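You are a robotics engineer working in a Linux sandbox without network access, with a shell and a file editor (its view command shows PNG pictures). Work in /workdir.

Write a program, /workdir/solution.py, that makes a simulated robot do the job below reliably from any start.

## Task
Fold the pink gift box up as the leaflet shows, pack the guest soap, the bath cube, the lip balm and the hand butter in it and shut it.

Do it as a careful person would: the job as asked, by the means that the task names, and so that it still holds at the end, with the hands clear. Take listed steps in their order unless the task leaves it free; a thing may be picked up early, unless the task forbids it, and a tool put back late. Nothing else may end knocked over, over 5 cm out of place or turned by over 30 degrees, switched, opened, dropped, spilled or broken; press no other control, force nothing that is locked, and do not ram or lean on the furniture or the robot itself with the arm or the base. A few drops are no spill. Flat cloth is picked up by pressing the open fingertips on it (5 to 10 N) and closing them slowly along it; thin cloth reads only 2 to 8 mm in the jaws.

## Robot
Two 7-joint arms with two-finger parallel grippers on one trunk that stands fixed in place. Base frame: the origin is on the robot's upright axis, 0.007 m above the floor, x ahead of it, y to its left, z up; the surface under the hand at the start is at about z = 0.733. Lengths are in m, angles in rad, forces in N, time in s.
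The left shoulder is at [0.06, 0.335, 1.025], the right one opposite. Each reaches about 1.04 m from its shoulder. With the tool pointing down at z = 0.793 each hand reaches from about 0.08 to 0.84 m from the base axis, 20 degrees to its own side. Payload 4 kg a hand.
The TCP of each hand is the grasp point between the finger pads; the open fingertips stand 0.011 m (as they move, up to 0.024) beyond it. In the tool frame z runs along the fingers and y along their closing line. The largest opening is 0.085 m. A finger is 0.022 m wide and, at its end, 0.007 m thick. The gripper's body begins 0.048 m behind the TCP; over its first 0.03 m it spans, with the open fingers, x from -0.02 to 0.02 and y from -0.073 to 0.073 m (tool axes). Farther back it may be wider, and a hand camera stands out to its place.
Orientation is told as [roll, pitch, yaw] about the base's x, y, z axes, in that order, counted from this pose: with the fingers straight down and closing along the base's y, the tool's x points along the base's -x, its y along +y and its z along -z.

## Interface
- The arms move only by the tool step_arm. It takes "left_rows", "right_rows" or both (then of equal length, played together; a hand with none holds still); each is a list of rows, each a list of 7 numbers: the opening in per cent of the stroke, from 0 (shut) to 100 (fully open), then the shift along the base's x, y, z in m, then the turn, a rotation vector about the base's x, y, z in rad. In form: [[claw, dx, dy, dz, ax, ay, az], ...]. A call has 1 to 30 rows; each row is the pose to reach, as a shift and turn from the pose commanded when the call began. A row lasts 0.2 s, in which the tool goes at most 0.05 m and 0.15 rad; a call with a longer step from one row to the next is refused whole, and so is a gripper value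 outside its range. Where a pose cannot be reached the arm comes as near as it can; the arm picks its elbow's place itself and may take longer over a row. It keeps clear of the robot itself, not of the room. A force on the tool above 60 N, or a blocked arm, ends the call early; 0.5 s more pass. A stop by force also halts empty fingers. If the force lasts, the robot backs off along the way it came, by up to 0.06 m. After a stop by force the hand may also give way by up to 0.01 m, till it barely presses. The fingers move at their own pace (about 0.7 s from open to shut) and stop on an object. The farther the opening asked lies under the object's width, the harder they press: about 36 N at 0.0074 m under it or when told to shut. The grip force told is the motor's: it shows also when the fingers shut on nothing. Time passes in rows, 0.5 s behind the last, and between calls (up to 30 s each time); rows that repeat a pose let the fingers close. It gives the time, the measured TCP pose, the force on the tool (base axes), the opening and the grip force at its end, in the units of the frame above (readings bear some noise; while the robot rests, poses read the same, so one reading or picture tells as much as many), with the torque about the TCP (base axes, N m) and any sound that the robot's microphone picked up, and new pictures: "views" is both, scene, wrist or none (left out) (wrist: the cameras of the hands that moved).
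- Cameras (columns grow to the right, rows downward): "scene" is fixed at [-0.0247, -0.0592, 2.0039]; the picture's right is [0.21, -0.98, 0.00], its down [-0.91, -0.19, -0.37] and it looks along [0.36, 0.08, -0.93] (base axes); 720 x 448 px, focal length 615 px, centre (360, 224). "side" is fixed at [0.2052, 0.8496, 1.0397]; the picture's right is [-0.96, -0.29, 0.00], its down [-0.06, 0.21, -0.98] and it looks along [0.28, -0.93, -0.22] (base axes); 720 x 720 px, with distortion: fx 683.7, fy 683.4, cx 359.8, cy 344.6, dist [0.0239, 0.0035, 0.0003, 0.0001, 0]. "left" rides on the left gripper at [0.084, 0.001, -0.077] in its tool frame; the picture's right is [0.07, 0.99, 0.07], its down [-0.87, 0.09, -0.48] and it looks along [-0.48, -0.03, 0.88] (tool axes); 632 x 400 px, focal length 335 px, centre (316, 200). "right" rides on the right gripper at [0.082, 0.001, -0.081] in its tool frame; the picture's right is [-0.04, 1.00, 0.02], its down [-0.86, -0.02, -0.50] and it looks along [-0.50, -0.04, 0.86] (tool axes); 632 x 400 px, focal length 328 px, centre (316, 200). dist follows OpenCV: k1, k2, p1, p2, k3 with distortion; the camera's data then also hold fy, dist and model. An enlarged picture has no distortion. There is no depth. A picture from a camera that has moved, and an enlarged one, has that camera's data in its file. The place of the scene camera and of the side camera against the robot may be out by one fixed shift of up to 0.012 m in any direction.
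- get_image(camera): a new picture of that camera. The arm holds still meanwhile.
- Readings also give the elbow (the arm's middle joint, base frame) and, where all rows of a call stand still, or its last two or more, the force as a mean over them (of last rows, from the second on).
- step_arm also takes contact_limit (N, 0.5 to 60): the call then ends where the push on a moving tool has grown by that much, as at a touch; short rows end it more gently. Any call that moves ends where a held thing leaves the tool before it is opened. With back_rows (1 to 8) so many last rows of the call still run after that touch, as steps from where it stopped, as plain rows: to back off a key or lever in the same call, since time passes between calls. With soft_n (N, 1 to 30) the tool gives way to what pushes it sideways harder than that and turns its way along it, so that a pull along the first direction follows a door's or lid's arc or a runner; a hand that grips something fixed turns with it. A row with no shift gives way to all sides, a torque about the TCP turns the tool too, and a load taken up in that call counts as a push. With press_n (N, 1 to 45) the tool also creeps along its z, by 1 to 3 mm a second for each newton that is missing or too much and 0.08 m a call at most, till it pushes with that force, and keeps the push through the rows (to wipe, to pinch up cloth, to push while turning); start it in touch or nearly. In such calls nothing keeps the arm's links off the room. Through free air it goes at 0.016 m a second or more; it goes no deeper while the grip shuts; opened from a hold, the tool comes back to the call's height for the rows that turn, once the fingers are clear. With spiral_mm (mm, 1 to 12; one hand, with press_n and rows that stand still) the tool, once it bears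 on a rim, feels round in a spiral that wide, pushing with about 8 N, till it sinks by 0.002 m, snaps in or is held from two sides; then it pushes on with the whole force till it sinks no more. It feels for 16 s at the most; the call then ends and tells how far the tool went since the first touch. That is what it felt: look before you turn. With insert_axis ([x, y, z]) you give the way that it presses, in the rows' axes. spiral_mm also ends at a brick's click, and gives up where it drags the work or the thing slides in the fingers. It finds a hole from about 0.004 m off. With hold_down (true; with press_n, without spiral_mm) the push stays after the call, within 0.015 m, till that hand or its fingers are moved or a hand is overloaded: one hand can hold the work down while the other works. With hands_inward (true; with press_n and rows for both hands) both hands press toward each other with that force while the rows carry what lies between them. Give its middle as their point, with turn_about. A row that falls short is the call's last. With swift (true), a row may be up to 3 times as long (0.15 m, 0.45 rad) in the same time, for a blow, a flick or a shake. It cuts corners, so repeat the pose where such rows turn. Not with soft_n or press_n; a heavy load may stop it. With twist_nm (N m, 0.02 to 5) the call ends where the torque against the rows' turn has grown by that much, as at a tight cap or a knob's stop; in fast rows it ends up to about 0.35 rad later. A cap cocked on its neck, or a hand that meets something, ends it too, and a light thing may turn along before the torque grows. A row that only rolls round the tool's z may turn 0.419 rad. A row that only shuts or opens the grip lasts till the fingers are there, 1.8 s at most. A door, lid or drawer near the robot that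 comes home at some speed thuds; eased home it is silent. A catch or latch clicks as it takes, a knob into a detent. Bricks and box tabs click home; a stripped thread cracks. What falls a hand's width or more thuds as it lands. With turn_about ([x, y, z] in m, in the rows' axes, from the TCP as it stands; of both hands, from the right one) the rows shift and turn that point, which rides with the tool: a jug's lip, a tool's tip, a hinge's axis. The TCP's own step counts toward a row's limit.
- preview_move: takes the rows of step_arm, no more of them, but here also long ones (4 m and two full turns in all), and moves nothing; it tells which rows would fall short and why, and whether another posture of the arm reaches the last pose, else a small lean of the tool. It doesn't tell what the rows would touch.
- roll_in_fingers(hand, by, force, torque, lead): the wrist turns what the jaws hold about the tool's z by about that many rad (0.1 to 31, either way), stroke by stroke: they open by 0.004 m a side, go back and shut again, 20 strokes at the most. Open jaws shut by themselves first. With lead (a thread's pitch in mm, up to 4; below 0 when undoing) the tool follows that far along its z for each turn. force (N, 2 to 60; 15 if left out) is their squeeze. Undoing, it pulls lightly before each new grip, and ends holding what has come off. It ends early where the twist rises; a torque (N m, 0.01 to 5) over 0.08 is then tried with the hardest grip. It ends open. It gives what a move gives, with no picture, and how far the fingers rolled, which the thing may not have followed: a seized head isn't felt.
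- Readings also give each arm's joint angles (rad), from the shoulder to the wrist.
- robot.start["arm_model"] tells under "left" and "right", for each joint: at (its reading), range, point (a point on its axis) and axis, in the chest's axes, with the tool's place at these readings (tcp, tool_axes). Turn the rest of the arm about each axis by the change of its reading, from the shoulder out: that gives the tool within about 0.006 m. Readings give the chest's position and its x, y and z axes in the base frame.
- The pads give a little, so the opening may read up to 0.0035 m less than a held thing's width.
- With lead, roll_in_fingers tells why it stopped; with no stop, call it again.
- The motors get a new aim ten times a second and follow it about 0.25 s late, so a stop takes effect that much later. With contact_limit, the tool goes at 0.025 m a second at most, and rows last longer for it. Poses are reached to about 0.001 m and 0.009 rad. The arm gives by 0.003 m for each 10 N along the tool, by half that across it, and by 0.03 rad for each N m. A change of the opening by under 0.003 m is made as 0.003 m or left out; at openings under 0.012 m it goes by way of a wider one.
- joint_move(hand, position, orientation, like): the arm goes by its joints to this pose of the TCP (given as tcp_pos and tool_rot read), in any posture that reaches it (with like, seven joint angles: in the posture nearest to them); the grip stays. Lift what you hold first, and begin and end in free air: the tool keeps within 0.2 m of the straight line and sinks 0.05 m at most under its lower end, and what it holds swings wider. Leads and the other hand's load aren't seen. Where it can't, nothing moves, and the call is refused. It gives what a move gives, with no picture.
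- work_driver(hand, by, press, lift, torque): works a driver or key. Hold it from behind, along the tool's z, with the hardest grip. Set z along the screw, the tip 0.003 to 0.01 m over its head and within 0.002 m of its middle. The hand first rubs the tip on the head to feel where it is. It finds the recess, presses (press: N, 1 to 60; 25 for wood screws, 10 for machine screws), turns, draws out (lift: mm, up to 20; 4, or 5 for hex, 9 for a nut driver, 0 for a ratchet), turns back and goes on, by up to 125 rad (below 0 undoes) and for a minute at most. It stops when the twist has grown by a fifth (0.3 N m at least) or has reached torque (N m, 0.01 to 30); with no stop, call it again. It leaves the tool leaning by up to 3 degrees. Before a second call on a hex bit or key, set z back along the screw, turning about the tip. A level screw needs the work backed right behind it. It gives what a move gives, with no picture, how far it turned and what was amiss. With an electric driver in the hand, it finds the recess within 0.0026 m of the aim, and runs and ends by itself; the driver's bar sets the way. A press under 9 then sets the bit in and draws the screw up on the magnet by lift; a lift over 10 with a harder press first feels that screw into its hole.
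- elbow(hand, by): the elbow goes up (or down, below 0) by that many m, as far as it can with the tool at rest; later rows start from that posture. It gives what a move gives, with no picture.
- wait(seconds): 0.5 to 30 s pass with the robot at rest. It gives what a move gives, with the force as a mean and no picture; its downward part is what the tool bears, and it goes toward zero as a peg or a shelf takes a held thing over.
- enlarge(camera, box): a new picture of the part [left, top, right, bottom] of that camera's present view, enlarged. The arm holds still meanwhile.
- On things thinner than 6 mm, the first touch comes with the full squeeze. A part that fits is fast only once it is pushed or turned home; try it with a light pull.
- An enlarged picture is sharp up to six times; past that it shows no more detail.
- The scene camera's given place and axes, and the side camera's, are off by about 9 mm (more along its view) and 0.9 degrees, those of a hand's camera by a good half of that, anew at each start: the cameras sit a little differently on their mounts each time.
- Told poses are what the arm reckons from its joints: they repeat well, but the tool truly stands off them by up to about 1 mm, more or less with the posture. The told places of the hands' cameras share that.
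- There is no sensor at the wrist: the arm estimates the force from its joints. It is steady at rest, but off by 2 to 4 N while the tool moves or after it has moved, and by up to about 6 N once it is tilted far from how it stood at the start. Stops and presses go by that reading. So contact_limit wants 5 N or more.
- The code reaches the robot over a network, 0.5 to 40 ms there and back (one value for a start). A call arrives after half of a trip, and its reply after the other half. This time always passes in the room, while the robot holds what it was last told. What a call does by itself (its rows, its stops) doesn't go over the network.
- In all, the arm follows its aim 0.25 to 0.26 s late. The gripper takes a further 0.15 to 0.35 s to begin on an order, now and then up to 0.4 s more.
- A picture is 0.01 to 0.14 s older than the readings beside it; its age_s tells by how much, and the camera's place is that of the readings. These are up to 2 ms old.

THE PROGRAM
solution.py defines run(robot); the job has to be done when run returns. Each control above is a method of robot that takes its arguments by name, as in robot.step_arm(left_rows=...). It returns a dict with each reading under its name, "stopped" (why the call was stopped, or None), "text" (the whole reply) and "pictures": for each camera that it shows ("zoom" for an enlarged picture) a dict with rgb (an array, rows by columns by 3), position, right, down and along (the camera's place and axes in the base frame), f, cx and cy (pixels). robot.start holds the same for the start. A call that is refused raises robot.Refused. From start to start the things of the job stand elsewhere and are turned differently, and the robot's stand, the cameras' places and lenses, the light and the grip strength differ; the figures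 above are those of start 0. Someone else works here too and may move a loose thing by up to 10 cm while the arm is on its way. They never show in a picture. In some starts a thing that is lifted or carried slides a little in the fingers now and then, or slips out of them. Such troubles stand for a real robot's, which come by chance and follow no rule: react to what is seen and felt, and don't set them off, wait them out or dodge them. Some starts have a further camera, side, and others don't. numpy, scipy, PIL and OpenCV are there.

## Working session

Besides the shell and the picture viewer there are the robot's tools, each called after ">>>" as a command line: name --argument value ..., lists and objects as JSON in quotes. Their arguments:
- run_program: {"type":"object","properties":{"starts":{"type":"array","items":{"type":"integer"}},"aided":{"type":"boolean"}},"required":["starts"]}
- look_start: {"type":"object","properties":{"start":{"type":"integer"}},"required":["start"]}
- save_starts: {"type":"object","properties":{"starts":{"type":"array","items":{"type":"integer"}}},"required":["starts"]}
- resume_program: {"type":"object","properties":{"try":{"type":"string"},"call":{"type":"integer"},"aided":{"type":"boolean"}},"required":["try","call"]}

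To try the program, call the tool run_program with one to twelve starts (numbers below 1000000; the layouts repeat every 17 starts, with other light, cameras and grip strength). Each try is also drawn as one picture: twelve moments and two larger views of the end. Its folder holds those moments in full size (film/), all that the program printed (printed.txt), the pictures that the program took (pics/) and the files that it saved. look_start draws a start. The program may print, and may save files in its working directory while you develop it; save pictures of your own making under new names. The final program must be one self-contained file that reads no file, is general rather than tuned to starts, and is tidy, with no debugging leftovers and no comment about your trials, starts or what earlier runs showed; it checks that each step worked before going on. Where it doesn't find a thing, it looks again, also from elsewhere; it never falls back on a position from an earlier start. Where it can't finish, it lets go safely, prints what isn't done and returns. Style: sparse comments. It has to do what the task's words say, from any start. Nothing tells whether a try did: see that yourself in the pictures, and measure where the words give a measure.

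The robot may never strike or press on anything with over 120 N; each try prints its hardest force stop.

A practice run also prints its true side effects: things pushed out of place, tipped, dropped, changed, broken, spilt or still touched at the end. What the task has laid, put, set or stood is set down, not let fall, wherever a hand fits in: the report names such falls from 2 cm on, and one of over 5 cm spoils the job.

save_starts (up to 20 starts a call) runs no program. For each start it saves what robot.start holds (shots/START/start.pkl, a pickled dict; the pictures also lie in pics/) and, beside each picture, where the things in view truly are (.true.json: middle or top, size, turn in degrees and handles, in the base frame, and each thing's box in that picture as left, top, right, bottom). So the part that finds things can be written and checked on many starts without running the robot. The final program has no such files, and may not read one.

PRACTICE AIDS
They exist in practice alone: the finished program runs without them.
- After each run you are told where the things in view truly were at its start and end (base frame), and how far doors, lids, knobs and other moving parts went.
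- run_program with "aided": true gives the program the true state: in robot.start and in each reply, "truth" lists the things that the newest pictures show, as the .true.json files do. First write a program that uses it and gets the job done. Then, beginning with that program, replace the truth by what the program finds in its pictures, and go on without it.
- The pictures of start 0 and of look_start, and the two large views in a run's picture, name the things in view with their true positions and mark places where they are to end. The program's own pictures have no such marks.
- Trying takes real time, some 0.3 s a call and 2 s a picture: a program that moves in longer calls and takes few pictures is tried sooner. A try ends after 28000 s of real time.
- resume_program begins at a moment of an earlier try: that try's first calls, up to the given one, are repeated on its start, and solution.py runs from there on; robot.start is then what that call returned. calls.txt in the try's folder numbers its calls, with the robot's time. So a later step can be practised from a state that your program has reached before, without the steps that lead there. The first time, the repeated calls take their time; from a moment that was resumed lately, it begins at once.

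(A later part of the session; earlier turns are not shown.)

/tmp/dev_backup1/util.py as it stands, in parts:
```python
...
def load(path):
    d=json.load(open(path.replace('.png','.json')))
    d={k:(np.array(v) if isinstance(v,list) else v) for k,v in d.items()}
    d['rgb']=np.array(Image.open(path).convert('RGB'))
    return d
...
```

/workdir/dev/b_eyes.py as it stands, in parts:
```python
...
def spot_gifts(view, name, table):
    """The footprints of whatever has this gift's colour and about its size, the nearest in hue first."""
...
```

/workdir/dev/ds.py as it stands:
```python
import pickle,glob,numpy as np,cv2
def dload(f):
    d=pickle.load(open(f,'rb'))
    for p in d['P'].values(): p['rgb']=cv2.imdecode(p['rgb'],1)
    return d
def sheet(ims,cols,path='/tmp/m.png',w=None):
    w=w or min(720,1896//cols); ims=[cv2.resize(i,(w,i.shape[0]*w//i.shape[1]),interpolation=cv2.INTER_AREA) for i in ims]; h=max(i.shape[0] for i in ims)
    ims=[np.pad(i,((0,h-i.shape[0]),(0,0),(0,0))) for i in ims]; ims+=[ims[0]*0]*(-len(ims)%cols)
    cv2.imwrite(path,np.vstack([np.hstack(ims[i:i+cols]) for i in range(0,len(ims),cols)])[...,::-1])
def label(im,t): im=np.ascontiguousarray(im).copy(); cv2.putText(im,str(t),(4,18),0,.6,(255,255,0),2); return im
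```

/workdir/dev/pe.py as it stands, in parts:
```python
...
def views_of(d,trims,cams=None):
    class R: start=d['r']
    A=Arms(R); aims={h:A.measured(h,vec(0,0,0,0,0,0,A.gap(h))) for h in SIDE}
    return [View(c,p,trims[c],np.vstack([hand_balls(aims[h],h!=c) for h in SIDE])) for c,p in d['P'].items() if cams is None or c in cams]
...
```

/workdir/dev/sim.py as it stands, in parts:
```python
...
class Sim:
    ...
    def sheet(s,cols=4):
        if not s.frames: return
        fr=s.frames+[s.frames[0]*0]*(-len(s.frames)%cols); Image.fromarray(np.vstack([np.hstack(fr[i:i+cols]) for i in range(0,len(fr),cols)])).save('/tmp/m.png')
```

```bash
cd /workdir/dev && cat > g1.py <<'E'
from pe import *
import sys
ims=[]
for s in (20,6,11,1):
    n=0
    for f in sorted(glob.glob(f'../runs/040_start{s}/d*.pkl')):
        d=pickle.load(open(f,'rb'))
        if d['fn']!='find_gift': continue
        d=dload(f)
        for v in views_of(d,d['trims']):
            print(s,f[-8:],v.camera,v.eye.round(),[(sp.place.round(),round(sp.length),round(sp.width),sp.is_round,round(sp.off_hue)) for sp in spot_gifts(v,'guest soap',d['box']['z'])],d['T'].get('guest soap',{}).get('centre'),[round(d['box'][k]) for k in ('x','y','z','yaw')])
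            if n<3: ims.append(label(v.picture['rgb'],(s,f[-8:]))); n+=1
sheet(ims,3)
E
python3 g1.py
```

```text
20 d036.pkl right [ 364. -169.  971.] [] [0.397, -0.187, 0.757] [383, 191, 742, -93]
20 d037.pkl scene [  85.   21. 1754.] [(array([ 398., -185.]), 49, 28, False, 10)] [0.397, -0.187, 0.757] [383, 191, 742, -93]
20 d038.pkl right [ 395. -195.  970.] [] [0.397, -0.187, 0.757] [383, 191, 742, -93]
20 d039.pkl scene [  85.   21. 1754.] [(array([ 398., -184.]), 51, 31, False, 11)] [0.397, -0.187, 0.757] [383, 191, 742, -93]
20 d040.pkl right [ 396. -194.  970.] [] [0.397, -0.187, 0.757] [383, 191, 742, -93]
20 d041.pkl scene [  85.   21. 1754.] [(array([ 398., -184.]), 50, 31, False, 11)] [0.397, -0.187, 0.757] [383, 191, 742, -93]
20 d042.pkl right [340. -48. 970.] [(array([ 396., -187.]), 52, 33, False, 1)] [0.397, -0.187, 0.757] [383, 191, 742, -93]
20 d043.pkl right [ 394. -196.  970.] [] [0.397, -0.187, 0.757] [383, 191, 742, -93]
20 d044.pkl scene [  85.   21. 1754.] [(array([ 398., -184.]), 50, 31, False, 11)] [0.397, -0.187, 0.757] [383, 191, 742, -93]
20 d045.pkl right [ 396. -195.  970.] [] [0.397, -0.187, 0.757] [383, 191, 742, -93]
20 d046.pkl scene [  85.   21. 1754.] [(array([ 398., -184.]), 50, 31, False, 11)] [0.397, -0.187, 0.757] [383, 191, 742, -93]
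20 d047.pkl right [ 485. -155.  970.] [] [0.397, -0.187, 0.757] [383, 191, 742, -93]
20 d048.pkl scene [  85.   21. 1754.] [(array([ 398., -184.]), 51, 30, False, 10)] [0.397, -0.187, 0.757] [383, 191, 742, -93]
20 d049.pkl right [ 396. -196.  971.] [] [0.397, -0.187, 0.757] [383, 191, 742, -93]
20 d050.pkl scene [  85.   21. 1754.] [(array([ 398., -184.]), 50, 31, False, 11)] [0.397, -0.187, 0.757] [383, 191, 742, -93]
20 d051.pkl right [ 396. -196.  971.] [] [0.397, -0.187, 0.757] [383, 191, 742, -93]
20 d052.pkl scene [  85.   21. 1754.] [(array([ 398., -184.]), 50, 32, False, 11)] [0.397, -0.187, 0.757] [383, 191, 742, -93]
20 d053.pkl right [ 359. -289.  970.] [] [0.397, -0.187, 0.757] [383, 191, 742, -93]
20 d054.pkl scene [  85.   21. 1754.] [(array([ 398., -185.]), 51, 34, False, 13)] [0.397, -0.187, 0.757] [383, 191, 742, -93]
20 d055.pkl right [ 396. -196.  970.] [] [0.397, -0.187, 0.757] [383, 191, 742, -93]
20 d056.pkl scene [  85.   21. 1754.] [(array([ 398., -184.]), 50, 31, False, 11)] [0.397, -0.187, 0.757] [383, 191, 742, -93]
20 d057.pkl right [ 396. -196.  970.] [] [0.397, -0.187, 0.757] [383, 191, 742, -93]
20 d058.pkl scene [  85.   21. 1754.] [(array([ 398., -184.]), 50, 31, False, 11)] [0.397, -0.187, 0.757] [383, 191, 742, -93]
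20 d063.pkl right [ 364. -169.  970.] [] [0.397, -0.187, 0.757] [384, 191, 742, -93]
20 d064.pkl scene [  85.   21. 1754.] [(array([ 398., -185.]), 49, 28, False, 10)] [0.397, -0.187, 0.757] [384, 191, 742, -93]
20 d065.pkl right [ 395. -196.  971.] [] [0.397, -0.187, 0.757] [384, 191, 742, -93]
20 d066.pkl scene [  85.   21. 1754.] [(array([ 398., -185.]), 51, 31, False, 11)] [0.397, -0.187, 0.757] [384, 191, 742, -93]
20 d067.pkl right [ 396. -196.  971.] [] [0.397, -0.187, 0.757] [384, 191, 742, -93]
20 d068.pkl scene [  85.   21. 1754.] [(array([ 398., -184.]), 50, 31, False, 11)] [0.397, -0.187, 0.757] [384, 191, 742, -93]
20 d069.pkl right [340. -48. 971.] [(array([ 396., -187.]), 52, 33, False, 1)] [0.397, -0.187, 0.757] [384, 191, 742, -93]
20 d070.pkl right [ 393. -198.  970.] [] [0.397, -0.187, 0.757] [384, 191, 742, -93]
20 d071.pkl scene [  85.   21. 1754.] [(array([ 398., -183.]), 50, 32, False, 11)] [0.397, -0.187, 0.757] [384, 191, 742, -93]
20 d072.pkl right [ 395. -194.  970.] [] [0.397, -0.187, 0.757] [384, 191, 742, -93]
20 d073.pkl scene [  85.   21. 1754.] [(array([ 398., -184.]), 50, 31, False, 11)] [0.397, -0.187, 0.757] [384, 191, 742, -93]
20 d074.pkl right [ 485. -155.  971.] [] [0.397, -0.187, 0.757] [384, 191, 742, -93]
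20 d075.pkl scene [  85.   21. 1754.] [(array([ 398., -184.]), 51, 30, False, 10)] [0.397, -0.187, 0.757] [384, 191, 742, -93]
20 d076.pkl right [ 395. -195.  970.] [] [0.397, -0.187, 0.757] [384, 191, 742, -93]
20 d077.pkl scene [  85.   21. 1754.] [(array([ 398., -184.]), 51, 31, False, 11)] [0.397, -0.187, 0.757] [384, 191, 742, -93]
20 d078.pkl right [ 395. -195.  970.] [] [0.397, -0.187, 0.757] [384, 191, 742, -93]
20 d079.pkl scene [  85.   21. 1754.] [(array([ 398., -183.]), 50, 32, False, 11)] [0.397, -0.187, 0.757] [384, 191, 742, -93]
20 d080.pkl right [ 358. -289.  970.] [] [0.397, -0.187, 0.757] [384, 191, 742, -93]
20 d081.pkl scene [  85.   21. 1754.] [(array([ 398., -185.]), 51, 34, False, 13)] [0.397, -0.187, 0.757] [384, 191, 742, -93]
20 d082.pkl right [ 396. -195.  971.] [] [0.397, -0.187, 0.757] [384, 191, 742, -93]
20 d083.pkl scene [  85.   21. 1754.] [(array([ 398., -184.]), 50, 31, False, 11)] [0.397, -0.187, 0.757] [384, 191, 742, -93]
20 d084.pkl right [ 396. -195.  971.] [] [0.397, -0.187, 0.757] [384, 191, 742, -93]
20 d085.pkl scene [  85.   21. 1754.] [(array([ 398., -184.]), 50, 31, False, 11)] [0.397, -0.187, 0.757] [384, 191, 742, -93]
20 d090.pkl right [ 364. -170.  970.] [] [0.397, -0.187, 0.757] [384, 191, 742, -93]
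20 d091.pkl scene [  85.   21. 1754.] [(array([ 398., -184.]), 49, 30, False, 10)] [0.397, -0.187, 0.757] [384, 191, 742, -93]
20 d092.pkl right [ 395. -195.  971.] [] [0.397, -0.187, 0.757] [384, 191, 742, -93]
20 d093.pkl scene [  85.   21. 1754.] [(array([ 398., -183.]), 50, 32, False, 11)] [0.397, -0.187, 0.757] [384, 191, 742, -93]
20 d094.pkl right [ 395. -195.  971.] [] [0.397, -0.187, 0.757] [384, 191, 742, -93]
20 d095.pkl scene [  85.   21. 1754.] [(array([ 398., -184.]), 50, 31, False, 11)] [0.397, -0.187, 0.757] [384, 191, 742, -93]
20 d096.pkl right [340. -48. 970.] [(array([ 396., -187.]), 52, 33, False, 1)] [0.397, -0.187, 0.757] [384, 191, 742, -93]
20 d097.pkl right [ 393. -198.  971.] [] [0.397, -0.187, 0.757] [384, 191, 742, -93]
20 d098.pkl scene [  85.   21. 1754.] [(array([ 398., -184.]), 51, 31, False, 11)] [0.397, -0.187, 0.757] [384, 191, 742, -93]
20 d099.pkl right [ 395. -196.  970.] [] [0.397, -0.187, 0.757] [384, 191, 742, -93]
20 d100.pkl scene [  85.   21. 1754.] [(array([ 398., -184.]), 51, 31, False, 11)] [0.397, -0.187, 0.757] [384, 191, 742, -93]
20 d101.pkl right [ 484. -156.  971.] [] [0.397, -0.187, 0.757] [384, 191, 742, -93]
20 d102.pkl scene [  85.   21. 1754.] [(array([ 398., -185.]), 51, 28, False, 10)] [0.397, -0.187, 0.757] [384, 191, 742, -93]
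20 d103.pkl right [ 396. -196.  970.] [] [0.397, -0.187, 0.757] [384, 191, 742, -93]
20 d104.pkl scene [  85.   21. 1754.] [(array([ 398., -184.]), 50, 31, False, 11)] [0.397, -0.187, 0.757] [384, 191, 742, -93]
20 d105.pkl right [ 396. -195.  970.] [] [0.397, -0.187, 0.757] [384, 191, 742, -93]
20 d106.pkl scene [  85.   21. 1754.] [(array([ 398., -184.]), 50, 31, False, 11)] [0.397, -0.187, 0.757] [384, 191, 742, -93]
20 d107.pkl right [ 358. -289.  971.] [] [0.397, -0.187, 0.757] [384, 191, 742, -93]
20 d108.pkl scene [  85.   21. 1754.] [(array([ 398., -185.]), 51, 34, False, 13)] [0.397, -0.187, 0.757] [384, 191, 742, -93]
20 d109.pkl right [ 396. -196.  971.] [] [0.397, -0.187, 0.757] [384, 191, 742, -93]
20 d110.pkl scene [  85.   21. 1754.] [(array([ 398., -184.]), 50, 32, False, 11)] [0.397, -0.187, 0.757] [384, 191, 742, -93]
20 d111.pkl right [ 396. -195.  971.] [] [0.397, -0.187, 0.757] [384, 191, 742, -93]
20 d112.pkl scene [  85.   21. 1754.] [(array([ 398., -184.]), 50, 32, False, 11)] [0.397, -0.187, 0.757] [384, 191, 742, -93]
20 d117.pkl right [ 363. -169.  970.] [] [0.397, -0.187, 0.757] [383, 191, 742, -93]
20 d118.pkl scene [  85.   21. 1754.] [(array([ 397., -185.]), 49, 30, True, 10)] [0.397, -0.187, 0.757] [383, 191, 742, -93]
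20 d119.pkl right [340. -49. 970.] [(array([ 396., -187.]), 52, 33, False, 1)] [0.397, -0.187, 0.757] [383, 191, 742, -93]
20 d120.pkl right [ 394. -197.  970.] [] [0.397, -0.187, 0.757] [383, 191, 742, -93]
20 d121.pkl scene [  85.   21. 1754.] [(array([ 398., -184.]), 51, 31, False, 11)] [0.397, -0.187, 0.757] [383, 191, 742, -93]
20 d122.pkl right [ 396. -195.  970.] [] [0.397, -0.187, 0.757] [383, 191, 742, -93]
20 d123.pkl scene [  85.   21. 1754.] [(array([ 398., -184.]), 50, 31, False, 11)] [0.397, -0.187, 0.757] [383, 191, 742, -93]
20 d124.pkl right [ 485. -156.  971.] [] [0.397, -0.187, 0.757] [383, 191, 742, -93]
20 d125.pkl scene [  85.   21. 1754.] [(array([ 398., -184.]), 51, 30, False, 10)] [0.397, -0.187, 0.757] [383, 191, 742, -93]
20 d126.pkl right [ 396. -196.  971.] [] [0.397, -0.187, 0.757] [383, 191, 742, -93]
20 d127.pkl scene [  85.   21. 1754.] [(array([ 398., -184.]), 50, 31, False, 11)] [0.397, -0.187, 0.757] [383, 191, 742, -93]
20 d128.pkl right [ 396. -196.  971.] [] [0.397, -0.187, 0.757] [383, 191, 742, -93]
20 d129.pkl scene [  85.   21. 1754.] [(array([ 398., -184.]), 50, 31, False, 11)] [0.397, -0.187, 0.757] [383, 191, 742, -93]
20 d130.pkl right [ 358. -289.  971.] [] [0.397, -0.187, 0.757] [383, 191, 742, -93]
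20 d131.pkl scene [  85.   21. 1754.] [(array([ 398., -185.]), 51, 34, False, 13)] [0.397, -0.187, 0.757] [383, 191, 742, -93]
20 d132.pkl right [ 395. -196.  971.] [] [0.397, -0.187, 0.757] [383, 191, 742, -93]
20 d133.pkl scene [  85.   21. 1754.] [(array([ 398., -184.]), 50, 31, False, 11)] [0.397, -0.187, 0.757] [383, 191, 742, -93]
20 d134.pkl right [ 395. -196.  971.] [] [0.397, -0.187, 0.757] [383, 191, 742, -93]
20 d135.pkl scene [  85.   21. 1754.] [(array([ 398., -184.]), 50, 31, False, 11)] [0.397, -0.187, 0.757] [383, 191, 742, -93]
6 d034.pkl right [367. -48. 977.] [] [0.44, -0.006, 0.762] [380, 308, 747, -92]
6 d035.pkl scene [ 251.  248. 1795.] [(array([437.,  -2.]), 50, 33, False, 4)] [0.44, -0.006, 0.762] [380, 308, 747, -92]
6 d036.pkl right [435. -10. 976.] [] [0.44, -0.006, 0.762] [380, 308, 747, -92]
6 d037.pkl scene [ 251.  248. 1795.] [(array([437.,  -3.]), 50, 32, False, 4)] [0.44, -0.006, 0.762] [380, 308, 747, -92]
6 d038.pkl right [435. -10. 976.] [] [0.44, -0.006, 0.762] [380, 308, 747, -92]
6 d039.pkl scene [ 251.  248. 1795.] [(array([437.,  -3.]), 50, 32, False, 4)] [0.44, -0.006, 0.762] [380, 308, 747, -92]
6 d040.pkl right [341.  73. 977.] [] [0.44, -0.006, 0.762] [380, 308, 747, -92]
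6 d041.pkl scene [ 251.  248. 1795.] [] [0.44, -0.006, 0.762] [380, 308, 747, -92]
6 d042.pkl right [487. -33. 977.] [] [0.44, -0.006, 0.762] [380, 308, 747, -92]
6 d043.pkl scene [ 251.  248. 1795.] [(array([437.,  -3.]), 50, 32, False, 4)] [0.44, -0.006, 0.762] [380, 308, 747, -92]
6 d044.pkl right [435. -10. 977.] [] [0.44, -0.006, 0.762] [380, 308, 747, -92]
6 d045.pkl scene [ 251.  248. 1795.] [(array([437.,  -3.]), 50, 32, False, 4)] [0.44, -0.006, 0.762] [380, 308, 747, -92]
6 d046.pkl right [435. -10. 977.] [] [0.44, -0.006, 0.762] [380, 308, 747, -92]
6 d047.pkl scene [ 251.  248. 1795.] [(array([437.,  -3.]), 50, 32, False, 4)] [0.44, -0.006, 0.762] [380, 308, 747, -92]
6 d048.pkl right [ 363. -169.  977.] [] [0.44, -0.006, 0.762] [380, 308, 747, -92]
6 d049.pkl scene [ 251.  248. 1795.] [(array([437.,  -3.]), 50, 33, False, 4)] [0.44, -0.006, 0.762] [380, 308, 747, -92]
6 d050.pkl right [435. -10. 977.] [] [0.44, -0.006, 0.762] [380, 308, 747, -92]
6 d051.pkl scene [ 251.  248. 1795.] [(array([437.,  -3.]), 50, 32, False, 5)] [0.44, -0.006, 0.762] [380, 308, 747, -92]
6 d052.pkl right [435. -10. 977.] [] [0.44, -0.006, 0.762] [380, 308, 747, -92]
6 d053.pkl scene [ 251.  248. 1795.] [(array([437.,  -3.]), 50, 32, False, 4)] [0.44, -0.006, 0.762] [380, 308, 747, -92]
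6 d058.pkl right [368. -48. 977.] [] [0.44, -0.006, 0.762] [381, 308, 747, -92]
6 d059.pkl scene [ 251.  248. 1795.] [(array([437.,  -3.]), 50, 33, False, 4)] [0.44, -0.006, 0.762] [381, 308, 747, -92]
6 d060.pkl right [436. -10. 977.] [] [0.44, -0.006, 0.762] [381, 308, 747, -92]
6 d061.pkl scene [ 251.  248. 1795.] [(array([437.,  -3.]), 50, 32, False, 4)] [0.44, -0.006, 0.762] [381, 308, 747, -92]
6 d062.pkl right [436. -10. 977.] [] [0.44, -0.006, 0.762] [381, 308, 747, -92]
6 d063.pkl scene [ 251.  248. 1795.] [(array([437.,  -3.]), 50, 32, False, 4)] [0.44, -0.006, 0.762] [381, 308, 747, -92]
6 d064.pkl right [343.  72. 978.] [] [0.44, -0.006, 0.762] [381, 308, 747, -92]
6 d065.pkl scene [ 251.  248. 1795.] [] [0.44, -0.006, 0.762] [381, 308, 747, -92]
6 d066.pkl right [489. -31. 977.] [] [0.44, -0.006, 0.762] [381, 308, 747, -92]
6 d067.pkl scene [ 251.  248. 1795.] [(array([437.,  -3.]), 50, 32, False, 5)] [0.44, -0.006, 0.762] [381, 308, 747, -92]
6 d068.pkl right [437.  -9. 977.] [] [0.44, -0.006, 0.762] [381, 308, 747, -92]
6 d069.pkl scene [ 251.  248. 1795.] [(array([437.,  -3.]), 50, 32, False, 5)] [0.44, -0.006, 0.762] [381, 308, 747, -92]
6 d070.pkl right [437.  -9. 977.] [] [0.44, -0.006, 0.762] [381, 308, 747, -92]
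6 d071.pkl scene [ 251.  248. 1795.] [(array([437.,  -3.]), 50, 32, False, 4)] [0.44, -0.006, 0.762] [381, 308, 747, -92]
6 d072.pkl right [ 365. -168.  977.] [] [0.44, -0.006, 0.762] [381, 308, 747, -92]
6 d073.pkl scene [ 251.  248. 1795.] [(array([437.,  -3.]), 50, 33, False, 4)] [0.44, -0.006, 0.762] [381, 308, 747, -92]
6 d074.pkl right [436.  -9. 978.] [] [0.44, -0.006, 0.762] [381, 308, 747, -92]
6 d075.pkl scene [ 251.  248. 1795.] [(array([437.,  -3.]), 50, 32, False, 4)] [0.44, -0.006, 0.762] [381, 308, 747, -92]
6 d076.pkl right [437. -10. 977.] [] [0.44, -0.006, 0.762] [381, 308, 747, -92]
6 d077.pkl scene [ 251.  248. 1795.] [(array([437.,  -2.]), 50, 33, False, 4)] [0.44, -0.006, 0.762] [381, 308, 747, -92]
6 d082.pkl right [368. -48. 977.] [] [0.44, -0.006, 0.762] [381, 308, 747, -92]
6 d083.pkl scene [ 251.  248. 1795.] [(array([437.,  -3.]), 50, 33, False, 4)] [0.44, -0.006, 0.762] [381, 308, 747, -92]
6 d084.pkl right [436.  -9. 977.] [] [0.44, -0.006, 0.762] [381, 308, 747, -92]
6 d085.pkl scene [ 251.  248. 1795.] [(array([437.,  -3.]), 50, 32, False, 4)] [0.44, -0.006, 0.762] [381, 308, 747, -92]
6 d086.pkl right [436.  -9. 977.] [] [0.44, -0.006, 0.762] [381, 308, 747, -92]
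6 d087.pkl scene [ 251.  248. 1795.] [(array([437.,  -3.]), 50, 32, False, 4)] [0.44, -0.006, 0.762] [381, 308, 747, -92]
6 d088.pkl right [343.  73. 977.] [] [0.44, -0.006, 0.762] [381, 308, 747, -92]
6 d089.pkl scene [ 251.  248. 1795.] [] [0.44, -0.006, 0.762] [381, 308, 747, -92]
6 d090.pkl right [490. -32. 978.] [] [0.44, -0.006, 0.762] [381, 308, 747, -92]
6 d091.pkl scene [ 251.  248. 1795.] [(array([437.,  -3.]), 50, 33, False, 4)] [0.44, -0.006, 0.762] [381, 308, 747, -92]
6 d092.pkl right [437. -10. 978.] [] [0.44, -0.006, 0.762] [381, 308, 747, -92]
6 d093.pkl scene [ 251.  248. 1795.] [(array([437.,  -3.]), 50, 32, False, 4)] [0.44, -0.006, 0.762] [381, 308, 747, -92]
6 d094.pkl right [437. -10. 978.] [] [0.44, -0.006, 0.762] [381, 308, 747, -92]
6 d095.pkl scene [ 251.  248. 1795.] [(array([437.,  -3.]), 50, 32, False, 5)] [0.44, -0.006, 0.762] [381, 308, 747, -92]
6 d096.pkl right [ 365. -169.  977.] [] [0.44, -0.006, 0.762] [381, 308, 747, -92]
6 d097.pkl scene [ 251.  248. 1795.] [(array([437.,  -3.]), 50, 33, False, 4)] [0.44, -0.006, 0.762] [381, 308, 747, -92]
6 d098.pkl right [436.  -9. 977.] [] [0.44, -0.006, 0.762] [381, 308, 747, -92]
< truncated lines 146-152 >
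... [ 251.  248. 1795.] [(array([437.,  -3.]), 50, 33, False, 4)] [0.44, -0.006, 0.762] [381, 308, 747, -92]
6 d110.pkl right [436.  -9. 978.] [] [0.44, -0.006, 0.762] [381, 308, 747, -92]
6 d111.pkl scene [ 251.  248. 1795.] [(array([437.,  -3.]), 50, 33, False, 4)] [0.44, -0.006, 0.762] [381, 308, 747, -92]
6 d112.pkl right [343.  72. 977.] [] [0.44, -0.006, 0.762] [381, 308, 747, -92]
6 d113.pkl scene [ 251.  248. 1795.] [] [0.44, -0.006, 0.762] [381, 308, 747, -92]
6 d114.pkl right [489. -31. 977.] [] [0.44, -0.006, 0.762] [381, 308, 747, -92]
6 d115.pkl scene [ 251.  248. 1795.] [(array([437.,  -3.]), 50, 33, False, 5)] [0.44, -0.006, 0.762] [381, 308, 747, -92]
6 d116.pkl right [437.  -9. 977.] [] [0.44, -0.006, 0.762] [381, 308, 747, -92]
6 d117.pkl scene [ 251.  248. 1795.] [(array([437.,  -3.]), 50, 33, False, 4)] [0.44, -0.006, 0.762] [381, 308, 747, -92]
6 d118.pkl right [437.  -9. 977.] [] [0.44, -0.006, 0.762] [381, 308, 747, -92]
6 d119.pkl scene [ 251.  248. 1795.] [(array([437.,  -2.]), 50, 33, False, 5)] [0.44, -0.006, 0.762] [381, 308, 747, -92]
6 d120.pkl right [ 365. -168.  977.] [] [0.44, -0.006, 0.762] [381, 308, 747, -92]
6 d121.pkl scene [ 251.  248. 1795.] [(array([437.,  -3.]), 50, 32, False, 4)] [0.44, -0.006, 0.762] [381, 308, 747, -92]
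6 d122.pkl right [437.  -9. 978.] [] [0.44, -0.006, 0.762] [381, 308, 747, -92]
6 d123.pkl scene [ 251.  248. 1795.] [(array([437.,  -3.]), 50, 33, False, 4)] [0.44, -0.006, 0.762] [381, 308, 747, -92]
6 d124.pkl right [436.  -9. 977.] [] [0.44, -0.006, 0.762] [381, 308, 747, -92]
6 d125.pkl scene [ 251.  248. 1795.] [(array([437.,  -3.]), 50, 33, False, 5)] [0.44, -0.006, 0.762] [381, 308, 747, -92]
11 d034.pkl right [ 379. -296.  970.] [] [0.42, -0.212, 0.758] [414, 64, 744, -94]
11 d035.pkl scene [ 591.  152. 1717.] [(array([ 422., -211.]), 55, 36, False, 19)] [0.42, -0.212, 0.758] [414, 64, 744, -94]
11 d036.pkl right [ 411. -222.  970.] [] [0.42, -0.212, 0.758] [414, 64, 744, -94]
11 d037.pkl scene [ 591.  152. 1717.] [] [0.42, -0.212, 0.758] [414, 64, 744, -94]
11 d038.pkl right [ 358. -173.  972.] [] [0.42, -0.212, 0.758] [414, 64, 744, -94]
11 d039.pkl scene [ 591.  152. 1717.] [] [0.42, -0.212, 0.758] [414, 64, 744, -94]
11 d040.pkl right [ 500. -284.  972.] [] [0.42, -0.212, 0.758] [414, 64, 744, -94]
11 d041.pkl scene [ 591.  152. 1717.] [] [0.42, -0.212, 0.758] [414, 64, 744, -94]
11 d042.pkl right [ 371. -415.  972.] [] [0.42, -0.212, 0.758] [414, 64, 744, -94]
11 d043.pkl scene [ 591.  152. 1717.] [(array([ 426., -209.]), 45, 29, True, 20)] [0.42, -0.212, 0.758] [414, 64, 744, -94]
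11 d048.pkl right [ 379. -296.  972.] [] [0.42, -0.212, 0.758] [414, 64, 744, -94]
11 d049.pkl scene [ 591.  152. 1717.] [(array([ 422., -211.]), 56, 36, False, 19)] [0.42, -0.212, 0.758] [414, 64, 744, -94]
11 d050.pkl right [ 412. -223.  972.] [] [0.42, -0.212, 0.758] [414, 64, 744, -94]
11 d051.pkl scene [ 591.  152. 1717.] [] [0.42, -0.212, 0.758] [414, 64, 744, -94]
11 d052.pkl right [ 358. -174.  972.] [] [0.42, -0.212, 0.758] [414, 64, 744, -94]
11 d053.pkl scene [ 591.  152. 1717.] [] [0.42, -0.212, 0.758] [414, 64, 744, -94]
11 d054.pkl right [ 500. -284.  972.] [] [0.42, -0.212, 0.758] [414, 64, 744, -94]
11 d055.pkl scene [ 591.  152. 1717.] [] [0.42, -0.212, 0.758] [414, 64, 744, -94]
11 d056.pkl right [ 370. -415.  972.] [] [0.42, -0.212, 0.758] [414, 64, 744, -94]
11 d057.pkl scene [ 591.  152. 1717.] [(array([ 426., -209.]), 45, 29, True, 20)] [0.42, -0.212, 0.758] [414, 64, 744, -94]
11 d062.pkl right [ 379. -296.  972.] [] [0.42, -0.212, 0.758] [414, 64, 744, -94]
11 d063.pkl scene [ 591.  152. 1717.] [(array([ 422., -211.]), 56, 36, False, 19)] [0.42, -0.212, 0.758] [414, 64, 744, -94]
11 d064.pkl right [ 412. -222.  972.] [] [0.42, -0.212, 0.758] [414, 64, 744, -94]
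11 d065.pkl scene [ 591.  152. 1717.] [] [0.42, -0.212, 0.758] [414, 64, 744, -94]
11 d066.pkl right [ 358. -175.  972.] [] [0.42, -0.212, 0.758] [414, 64, 744, -94]
11 d067.pkl scene [ 591.  152. 1717.] [] [0.42, -0.212, 0.758] [414, 64, 744, -94]
11 d068.pkl right [ 500. -284.  972.] [] [0.42, -0.212, 0.758] [414, 64, 744, -94]
11 d069.pkl scene [ 591.  152. 1717.] [] [0.42, -0.212, 0.758] [414, 64, 744, -94]
11 d070.pkl right [ 372. -416.  972.] [] [0.42, -0.212, 0.758] [414, 64, 744, -94]
11 d071.pkl scene [ 591.  152. 1717.] [] [0.42, -0.212, 0.758] [414, 64, 744, -94]
11 d076.pkl right [ 379. -296.  971.] [] [0.42, -0.212, 0.758] [414, 64, 744, -94]
11 d077.pkl scene [ 591.  152. 1717.] [(array([ 422., -211.]), 56, 36, False, 19)] [0.42, -0.212, 0.758] [414, 64, 744, -94]
11 d078.pkl right [ 412. -223.  971.] [] [0.42, -0.212, 0.758] [414, 64, 744, -94]
11 d079.pkl scene [ 591.  152. 1717.] [] [0.42, -0.212, 0.758] [414, 64, 744, -94]
11 d080.pkl right [ 358. -175.  971.] [] [0.42, -0.212, 0.758] [414, 64, 744, -94]
11 d081.pkl scene [ 591.  152. 1717.] [] [0.42, -0.212, 0.758] [414, 64, 744, -94]
11 d082.pkl right [ 500. -284.  972.] [] [0.42, -0.212, 0.758] [414, 64, 744, -94]
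11 d083.pkl scene [ 591.  152. 1717.] [] [0.42, -0.212, 0.758] [414, 64, 744, -94]
11 d084.pkl right [ 371. -415.  972.] [] [0.42, -0.212, 0.758] [414, 64, 744, -94]
11 d085.pkl scene [ 591.  152. 1717.] [(array([ 426., -209.]), 45, 29, True, 20)] [0.42, -0.212, 0.758] [414, 64, 744, -94]
1 d032.pkl right [ 461. -169.  964.] [] [0.473, -0.147, 0.749] [462, 189, 734, -89]
1 d033.pkl scene [ 174.   15. 1719.] [(array([ 474., -145.]), 51, 37, False, 0)] [0.473, -0.147, 0.749] [462, 189, 734, -89]
1 d034.pkl right [ 469. -153.  964.] [] [0.473, -0.147, 0.749] [462, 189, 734, -89]
1 d035.pkl scene [ 174.   15. 1719.] [(array([ 474., -145.]), 51, 36, False, 0)] [0.473, -0.147, 0.749] [462, 189, 734, -89]
1 d036.pkl right [ 469. -153.  964.] [] [0.473, -0.147, 0.749] [462, 189, 734, -89]
1 d037.pkl scene [ 174.   15. 1719.] [(array([ 474., -145.]), 51, 36, False, 1)] [0.473, -0.147, 0.749] [462, 189, 734, -89]
1 d038.pkl right [430. -50. 964.] [(array([ 472., -159.]), 57, 24, True, 2)] [0.473, -0.147, 0.749] [462, 189, 734, -89]
1 d039.pkl right [ 468. -166.  963.] [] [0.473, -0.147, 0.749] [462, 189, 734, -89]
1 d040.pkl scene [ 174.   15. 1719.] [(array([ 475., -145.]), 51, 36, False, 0)] [0.473, -0.147, 0.749] [462, 189, 734, -89]
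1 d041.pkl right [ 470. -154.  964.] [] [0.473, -0.147, 0.749] [462, 189, 734, -89]
1 d042.pkl scene [ 174.   15. 1719.] [(array([ 474., -145.]), 51, 36, False, 0)] [0.473, -0.147, 0.749] [462, 189, 734, -89]
1 d043.pkl right [ 581. -149.  964.] [] [0.473, -0.147, 0.749] [462, 189, 734, -89]
1 d044.pkl scene [ 174.   15. 1719.] [(array([ 475., -145.]), 52, 37, False, 0)] [0.473, -0.147, 0.749] [462, 189, 734, -89]
1 d045.pkl right [ 471. -154.  964.] [] [0.473, -0.147, 0.749] [462, 189, 734, -89]
1 d046.pkl scene [ 174.   15. 1719.] [(array([ 474., -145.]), 51, 36, False, 1)] [0.473, -0.147, 0.749] [462, 189, 734, -89]
1 d047.pkl right [ 470. -153.  964.] [] [0.473, -0.147, 0.749] [462, 189, 734, -89]
1 d048.pkl scene [ 174.   15. 1719.] [(array([ 474., -145.]), 51, 36, False, 0)] [0.473, -0.147, 0.749] [462, 189, 734, -89]
1 d049.pkl right [ 463. -289.  964.] [] [0.473, -0.147, 0.749] [462, 189, 734, -89]
1 d050.pkl scene [ 174.   15. 1719.] [(array([ 476., -144.]), 52, 36, False, 2)] [0.473, -0.147, 0.749] [462, 189, 734, -89]
1 d051.pkl right [ 471. -154.  964.] [] [0.473, -0.147, 0.749] [462, 189, 734, -89]
1 d052.pkl scene [ 174.   15. 1719.] [(array([ 474., -145.]), 51, 36, False, 0)] [0.473, -0.147, 0.749] [462, 189, 734, -89]
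1 d053.pkl right [ 470. -154.  965.] [] [0.473, -0.147, 0.749] [462, 189, 734, -89]
1 d054.pkl scene [ 174.   15. 1719.] [(array([ 474., -145.]), 51, 36, False, 0)] [0.473, -0.147, 0.749] [462, 189, 734, -89]
1 d059.pkl right [ 461. -171.  965.] [] [0.473, -0.147, 0.749] [462, 189, 734, -89]
1 d060.pkl scene [ 174.   15. 1719.] [(array([ 474., -145.]), 51, 37, False, 0)] [0.473, -0.147, 0.749] [462, 189, 734, -89]
1 d061.pkl right [ 470. -154.  965.] [] [0.473, -0.147, 0.749] [462, 189, 734, -89]
1 d062.pkl scene [ 174.   15. 1719.] [(array([ 474., -145.]), 50, 36, False, 0)] [0.473, -0.147, 0.749] [462, 189, 734, -89]
1 d063.pkl right [ 470. -154.  965.] [] [0.473, -0.147, 0.749] [462, 189, 734, -89]
1 d064.pkl scene [ 174.   15. 1719.] [(array([ 474., -145.]), 51, 36, False, 0)] [0.473, -0.147, 0.749] [462, 189, 734, -89]
1 d065.pkl right [431. -53. 965.] [(array([ 471., -153.]), 52, 27, True, 2)] [0.473, -0.147, 0.749] [462, 189, 734, -89]
1 d066.pkl right [ 467. -162.  965.] [] [0.473, -0.147, 0.749] [462, 189, 734, -89]
1 d067.pkl scene [ 174.   15. 1719.] [(array([ 474., -145.]), 51, 36, False, 0)] [0.473, -0.147, 0.749] [462, 189, 734, -89]
1 d068.pkl right [ 470. -155.  966.] [] [0.473, -0.147, 0.749] [462, 189, 734, -89]
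1 d069.pkl scene [ 174.   15. 1719.] [(array([ 475., -145.]), 51, 36, False, 0)] [0.473, -0.147, 0.749] [462, 189, 734, -89]
1 d070.pkl right [ 581. -150.  965.] [] [0.473, -0.147, 0.749] [462, 189, 734, -89]
1 d071.pkl scene [ 174.   15. 1719.] [(array([ 475., -145.]), 52, 36, False, 1)] [0.473, -0.147, 0.749] [462, 189, 734, -89]
1 d072.pkl right [ 471. -155.  965.] [] [0.473, -0.147, 0.749] [462, 189, 734, -89]
1 d073.pkl scene [ 174.   15. 1719.] [(array([ 474., -145.]), 51, 36, False, 0)] [0.473, -0.147, 0.749] [462, 189, 734, -89]
1 d074.pkl right [ 471. -155.  965.] [] [0.473, -0.147, 0.749] [462, 189, 734, -89]
1 d075.pkl scene [ 174.   15. 1719.] [(array([ 475., -145.]), 51, 36, False, 0)] [0.473, -0.147, 0.749] [462, 189, 734, -89]
1 d076.pkl right [ 464. -290.  965.] [] [0.473, -0.147, 0.749] [462, 189, 734, -89]
1 d077.pkl scene [ 174.   15. 1719.] [(array([ 476., -144.]), 52, 35, False, 2)] [0.473, -0.147, 0.749] [462, 189, 734, -89]
1 d078.pkl right [ 472. -154.  965.] [] [0.473, -0.147, 0.749] [462, 189, 734, -89]
1 d079.pkl scene [ 174.   15. 1719.] [(array([ 474., -145.]), 51, 36, False, 0)] [0.473, -0.147, 0.749] [462, 189, 734, -89]
1 d080.pkl right [ 471. -155.  965.] [] [0.473, -0.147, 0.749] [462, 189, 734, -89]
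1 d081.pkl scene [ 174.   15. 1719.] [(array([ 474., -145.]), 51, 36, False, 1)] [0.473, -0.147, 0.749] [462, 189, 734, -89]
1 d086.pkl right [ 462. -171.  966.] [] [0.473, -0.147, 0.749] [462, 189, 734, -89]
1 d087.pkl scene [ 174.   15. 1719.] [(array([ 474., -145.]), 52, 36, False, 0)] [0.473, -0.147, 0.749] [462, 189, 734, -89]
1 d088.pkl right [ 470. -155.  965.] [] [0.473, -0.147, 0.749] [462, 189, 734, -89]
1 d089.pkl scene [ 174.   15. 1719.] [(array([ 474., -145.]), 51, 36, False, 0)] [0.473, -0.147, 0.749] [462, 189, 734, -89]
1 d090.pkl right [ 470. -155.  965.] [] [0.473, -0.147, 0.749] [462, 189, 734, -89]
1 d091.pkl scene [ 174.   15. 1719.] [(array([ 474., -144.]), 51, 36, False, 0)] [0.473, -0.147, 0.749] [462, 189, 734, -89]
1 d092.pkl right [430. -51. 966.] [(array([ 472., -151.]), 52, 28, True, 0)] [0.473, -0.147, 0.749] [462, 189, 734, -89]
1 d093.pkl right [ 468. -160.  965.] [] [0.473, -0.147, 0.749] [462, 189, 734, -89]
1 d094.pkl scene [ 174.   15. 1719.] [(array([ 474., -145.]), 51, 36, False, 0)] [0.473, -0.147, 0.749] [462, 189, 734, -89]
1 d095.pkl right [ 470. -155.  965.] [] [0.473, -0.147, 0.749] [462, 189, 734, -89]
1 d096.pkl scene [ 174.   15. 1719.] [(array([ 474., -145.]), 50, 36, False, 0)] [0.473, -0.147, 0.749] [462, 189, 734, -89]
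1 d097.pkl right [ 581. -150.  965.] [] [0.473, -0.147, 0.749] [462, 189, 734, -89]
1 d098.pkl scene [ 174.   15. 1719.] [(array([ 475., -145.]), 52, 36, False, 1)] [0.473, -0.147, 0.749] [462, 189, 734, -89]
1 d099.pkl right [ 471. -155.  965.] [] [0.473, -0.147, 0.749] [462, 189, 734, -89]
1 d100.pkl scene [ 174.   15. 1719.] [(array([ 474., -145.]), 51, 36, False, 1)] [0.473, -0.147, 0.749] [462, 189, 734, -89]
1 d101.pkl right [ 470. -155.  965.] [] [0.473, -0.147, 0.749] [462, 189, 734, -89]
1 d102.pkl scene [ 174.   15. 1719.] [(array([ 474., -145.]), 51, 36, False, 0)] [0.473, -0.147, 0.749] [462, 189, 734, -89]
1 d103.pkl right [ 463. -290.  965.] [] [0.473, -0.147, 0.749] [462, 189, 734, -89]
1 d104.pkl scene [ 174.   15. 1719.] [(array([ 476., -144.]), 52, 35, False, 2)] [0.473, -0.147, 0.749] [462, 189, 734, -89]
1 d105.pkl right [ 472. -155.  965.] [] [0.473, -0.147, 0.749] [462, 189, 734, -89]
1 d106.pkl scene [ 174.   15. 1719.] [(array([ 475., -145.]), 51, 36, False, 1)] [0.473, -0.147, 0.749] [462, 189, 734, -89]
1 d107.pkl right [ 471. -155.  965.] [] [0.473, -0.147, 0.749] [462, 189, 734, -89]
1 d108.pkl scene [ 174.   15. 1719.] [(array([ 474., -145.]), 51, 36, False, 0)] [0.473, -0.147, 0.749] [462, 189, 734, -89]
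1 d113.pkl right [ 462. -171.  965.] [] [0.473, -0.147, 0.749] [462, 189, 734, -89]
1 d114.pkl scene [ 174.   15. 1719.] [(array([ 474., -145.]), 51, 37, False, 0)] [0.473, -0.147, 0.749] [462, 189, 734, -89]
1 d115.pkl right [ 470. -154.  965.] [] [0.473, -0.147, 0.749] [462, 189, 734, -89]
1 d116.pkl scene [ 174.   15. 1719.] [(array([ 475., -145.]), 51, 36, False, 0)] [0.473, -0.147, 0.749] [462, 189, 734, -89]
1 d117.pkl right [ 471. -154.  965.] [] [0.473, -0.147, 0.749] [462, 189, 734, -89]
1 d118.pkl scene [ 174.   15. 1719.] [(array([ 474., -145.]), 51, 36, False, 0)] [0.473, -0.147, 0.749] [462, 189, 734, -89]
1 d119.pkl right [431. -51. 965.] [(array([ 472., -159.]), 57, 23, True, 1)] [0.473, -0.147, 0.749] [462, 189, 734, -89]
1 d120.pkl right [ 469. -169.  965.] [] [0.473, -0.147, 0.749] [462, 189, 734, -89]
1 d121.pkl scene [ 174.   15. 1719.] [(array([ 474., -145.]), 52, 37, False, 0)] [0.473, -0.147, 0.749] [462, 189, 734, -89]
1 d122.pkl right [ 471. -155.  965.] [] [0.473, -0.147, 0.749] [462, 189, 734, -89]
1 d123.pkl scene [ 174.   15. 1719.] [(array([ 474., -145.]), 51, 36, False, 0)] [0.473, -0.147, 0.749] [462, 189, 734, -89]
1 d124.pkl right [ 582. -150.  965.] [] [0.473, -0.147, 0.749] [462, 189, 734, -89]
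1 d125.pkl scene [ 174.   15. 1719.] [(array([ 475., -145.]), 52, 36, False, 1)] [0.473, -0.147, 0.749] [462, 189, 734, -89]
1 d126.pkl right [ 471. -155.  965.] [] [0.473, -0.147, 0.749] [462, 189, 734, -89]
1 d127.pkl scene [ 174.   15. 1719.] [(array([ 474., -145.]), 51, 36, False, 0)] [0.473, -0.147, 0.749] [462, 189, 734, -89]
1 d128.pkl right [ 471. -155.  965.] [] [0.473, -0.147, 0.749] [462, 189, 734, -89]
1 d129.pkl scene [ 174.   15. 1719.] [(array([ 474., -145.]), 51, 36, False, 0)] [0.473, -0.147, 0.749] [462, 189, 734, -89]
1 d130.pkl right [ 463. -291.  965.] [] [0.473, -0.147, 0.749] [462, 189, 734, -89]
1 d131.pkl scene [ 174.   15. 1719.] [(array([ 476., -144.]), 52, 35, False, 2)] [0.473, -0.147, 0.749] [462, 189, 734, -89]
1 d132.pkl right [ 472. -154.  965.] [] [0.473, -0.147, 0.749] [462, 189, 734, -89]
1 d133.pkl scene [ 174.   15. 1719.] [(array([ 475., -145.]), 51, 36, False, 1)] [0.473, -0.147, 0.749] [462, 189, 734, -89]
1 d134.pkl right [ 471. -154.  965.] [] [0.473, -0.147, 0.749] [462, 189, 734, -89]
1 d135.pkl scene [ 174.   15. 1719.] [(array([ 474., -145.]), 51, 36, False, 0)] [0.473, -0.147, 0.749] [462, 189, 734, -89]
```

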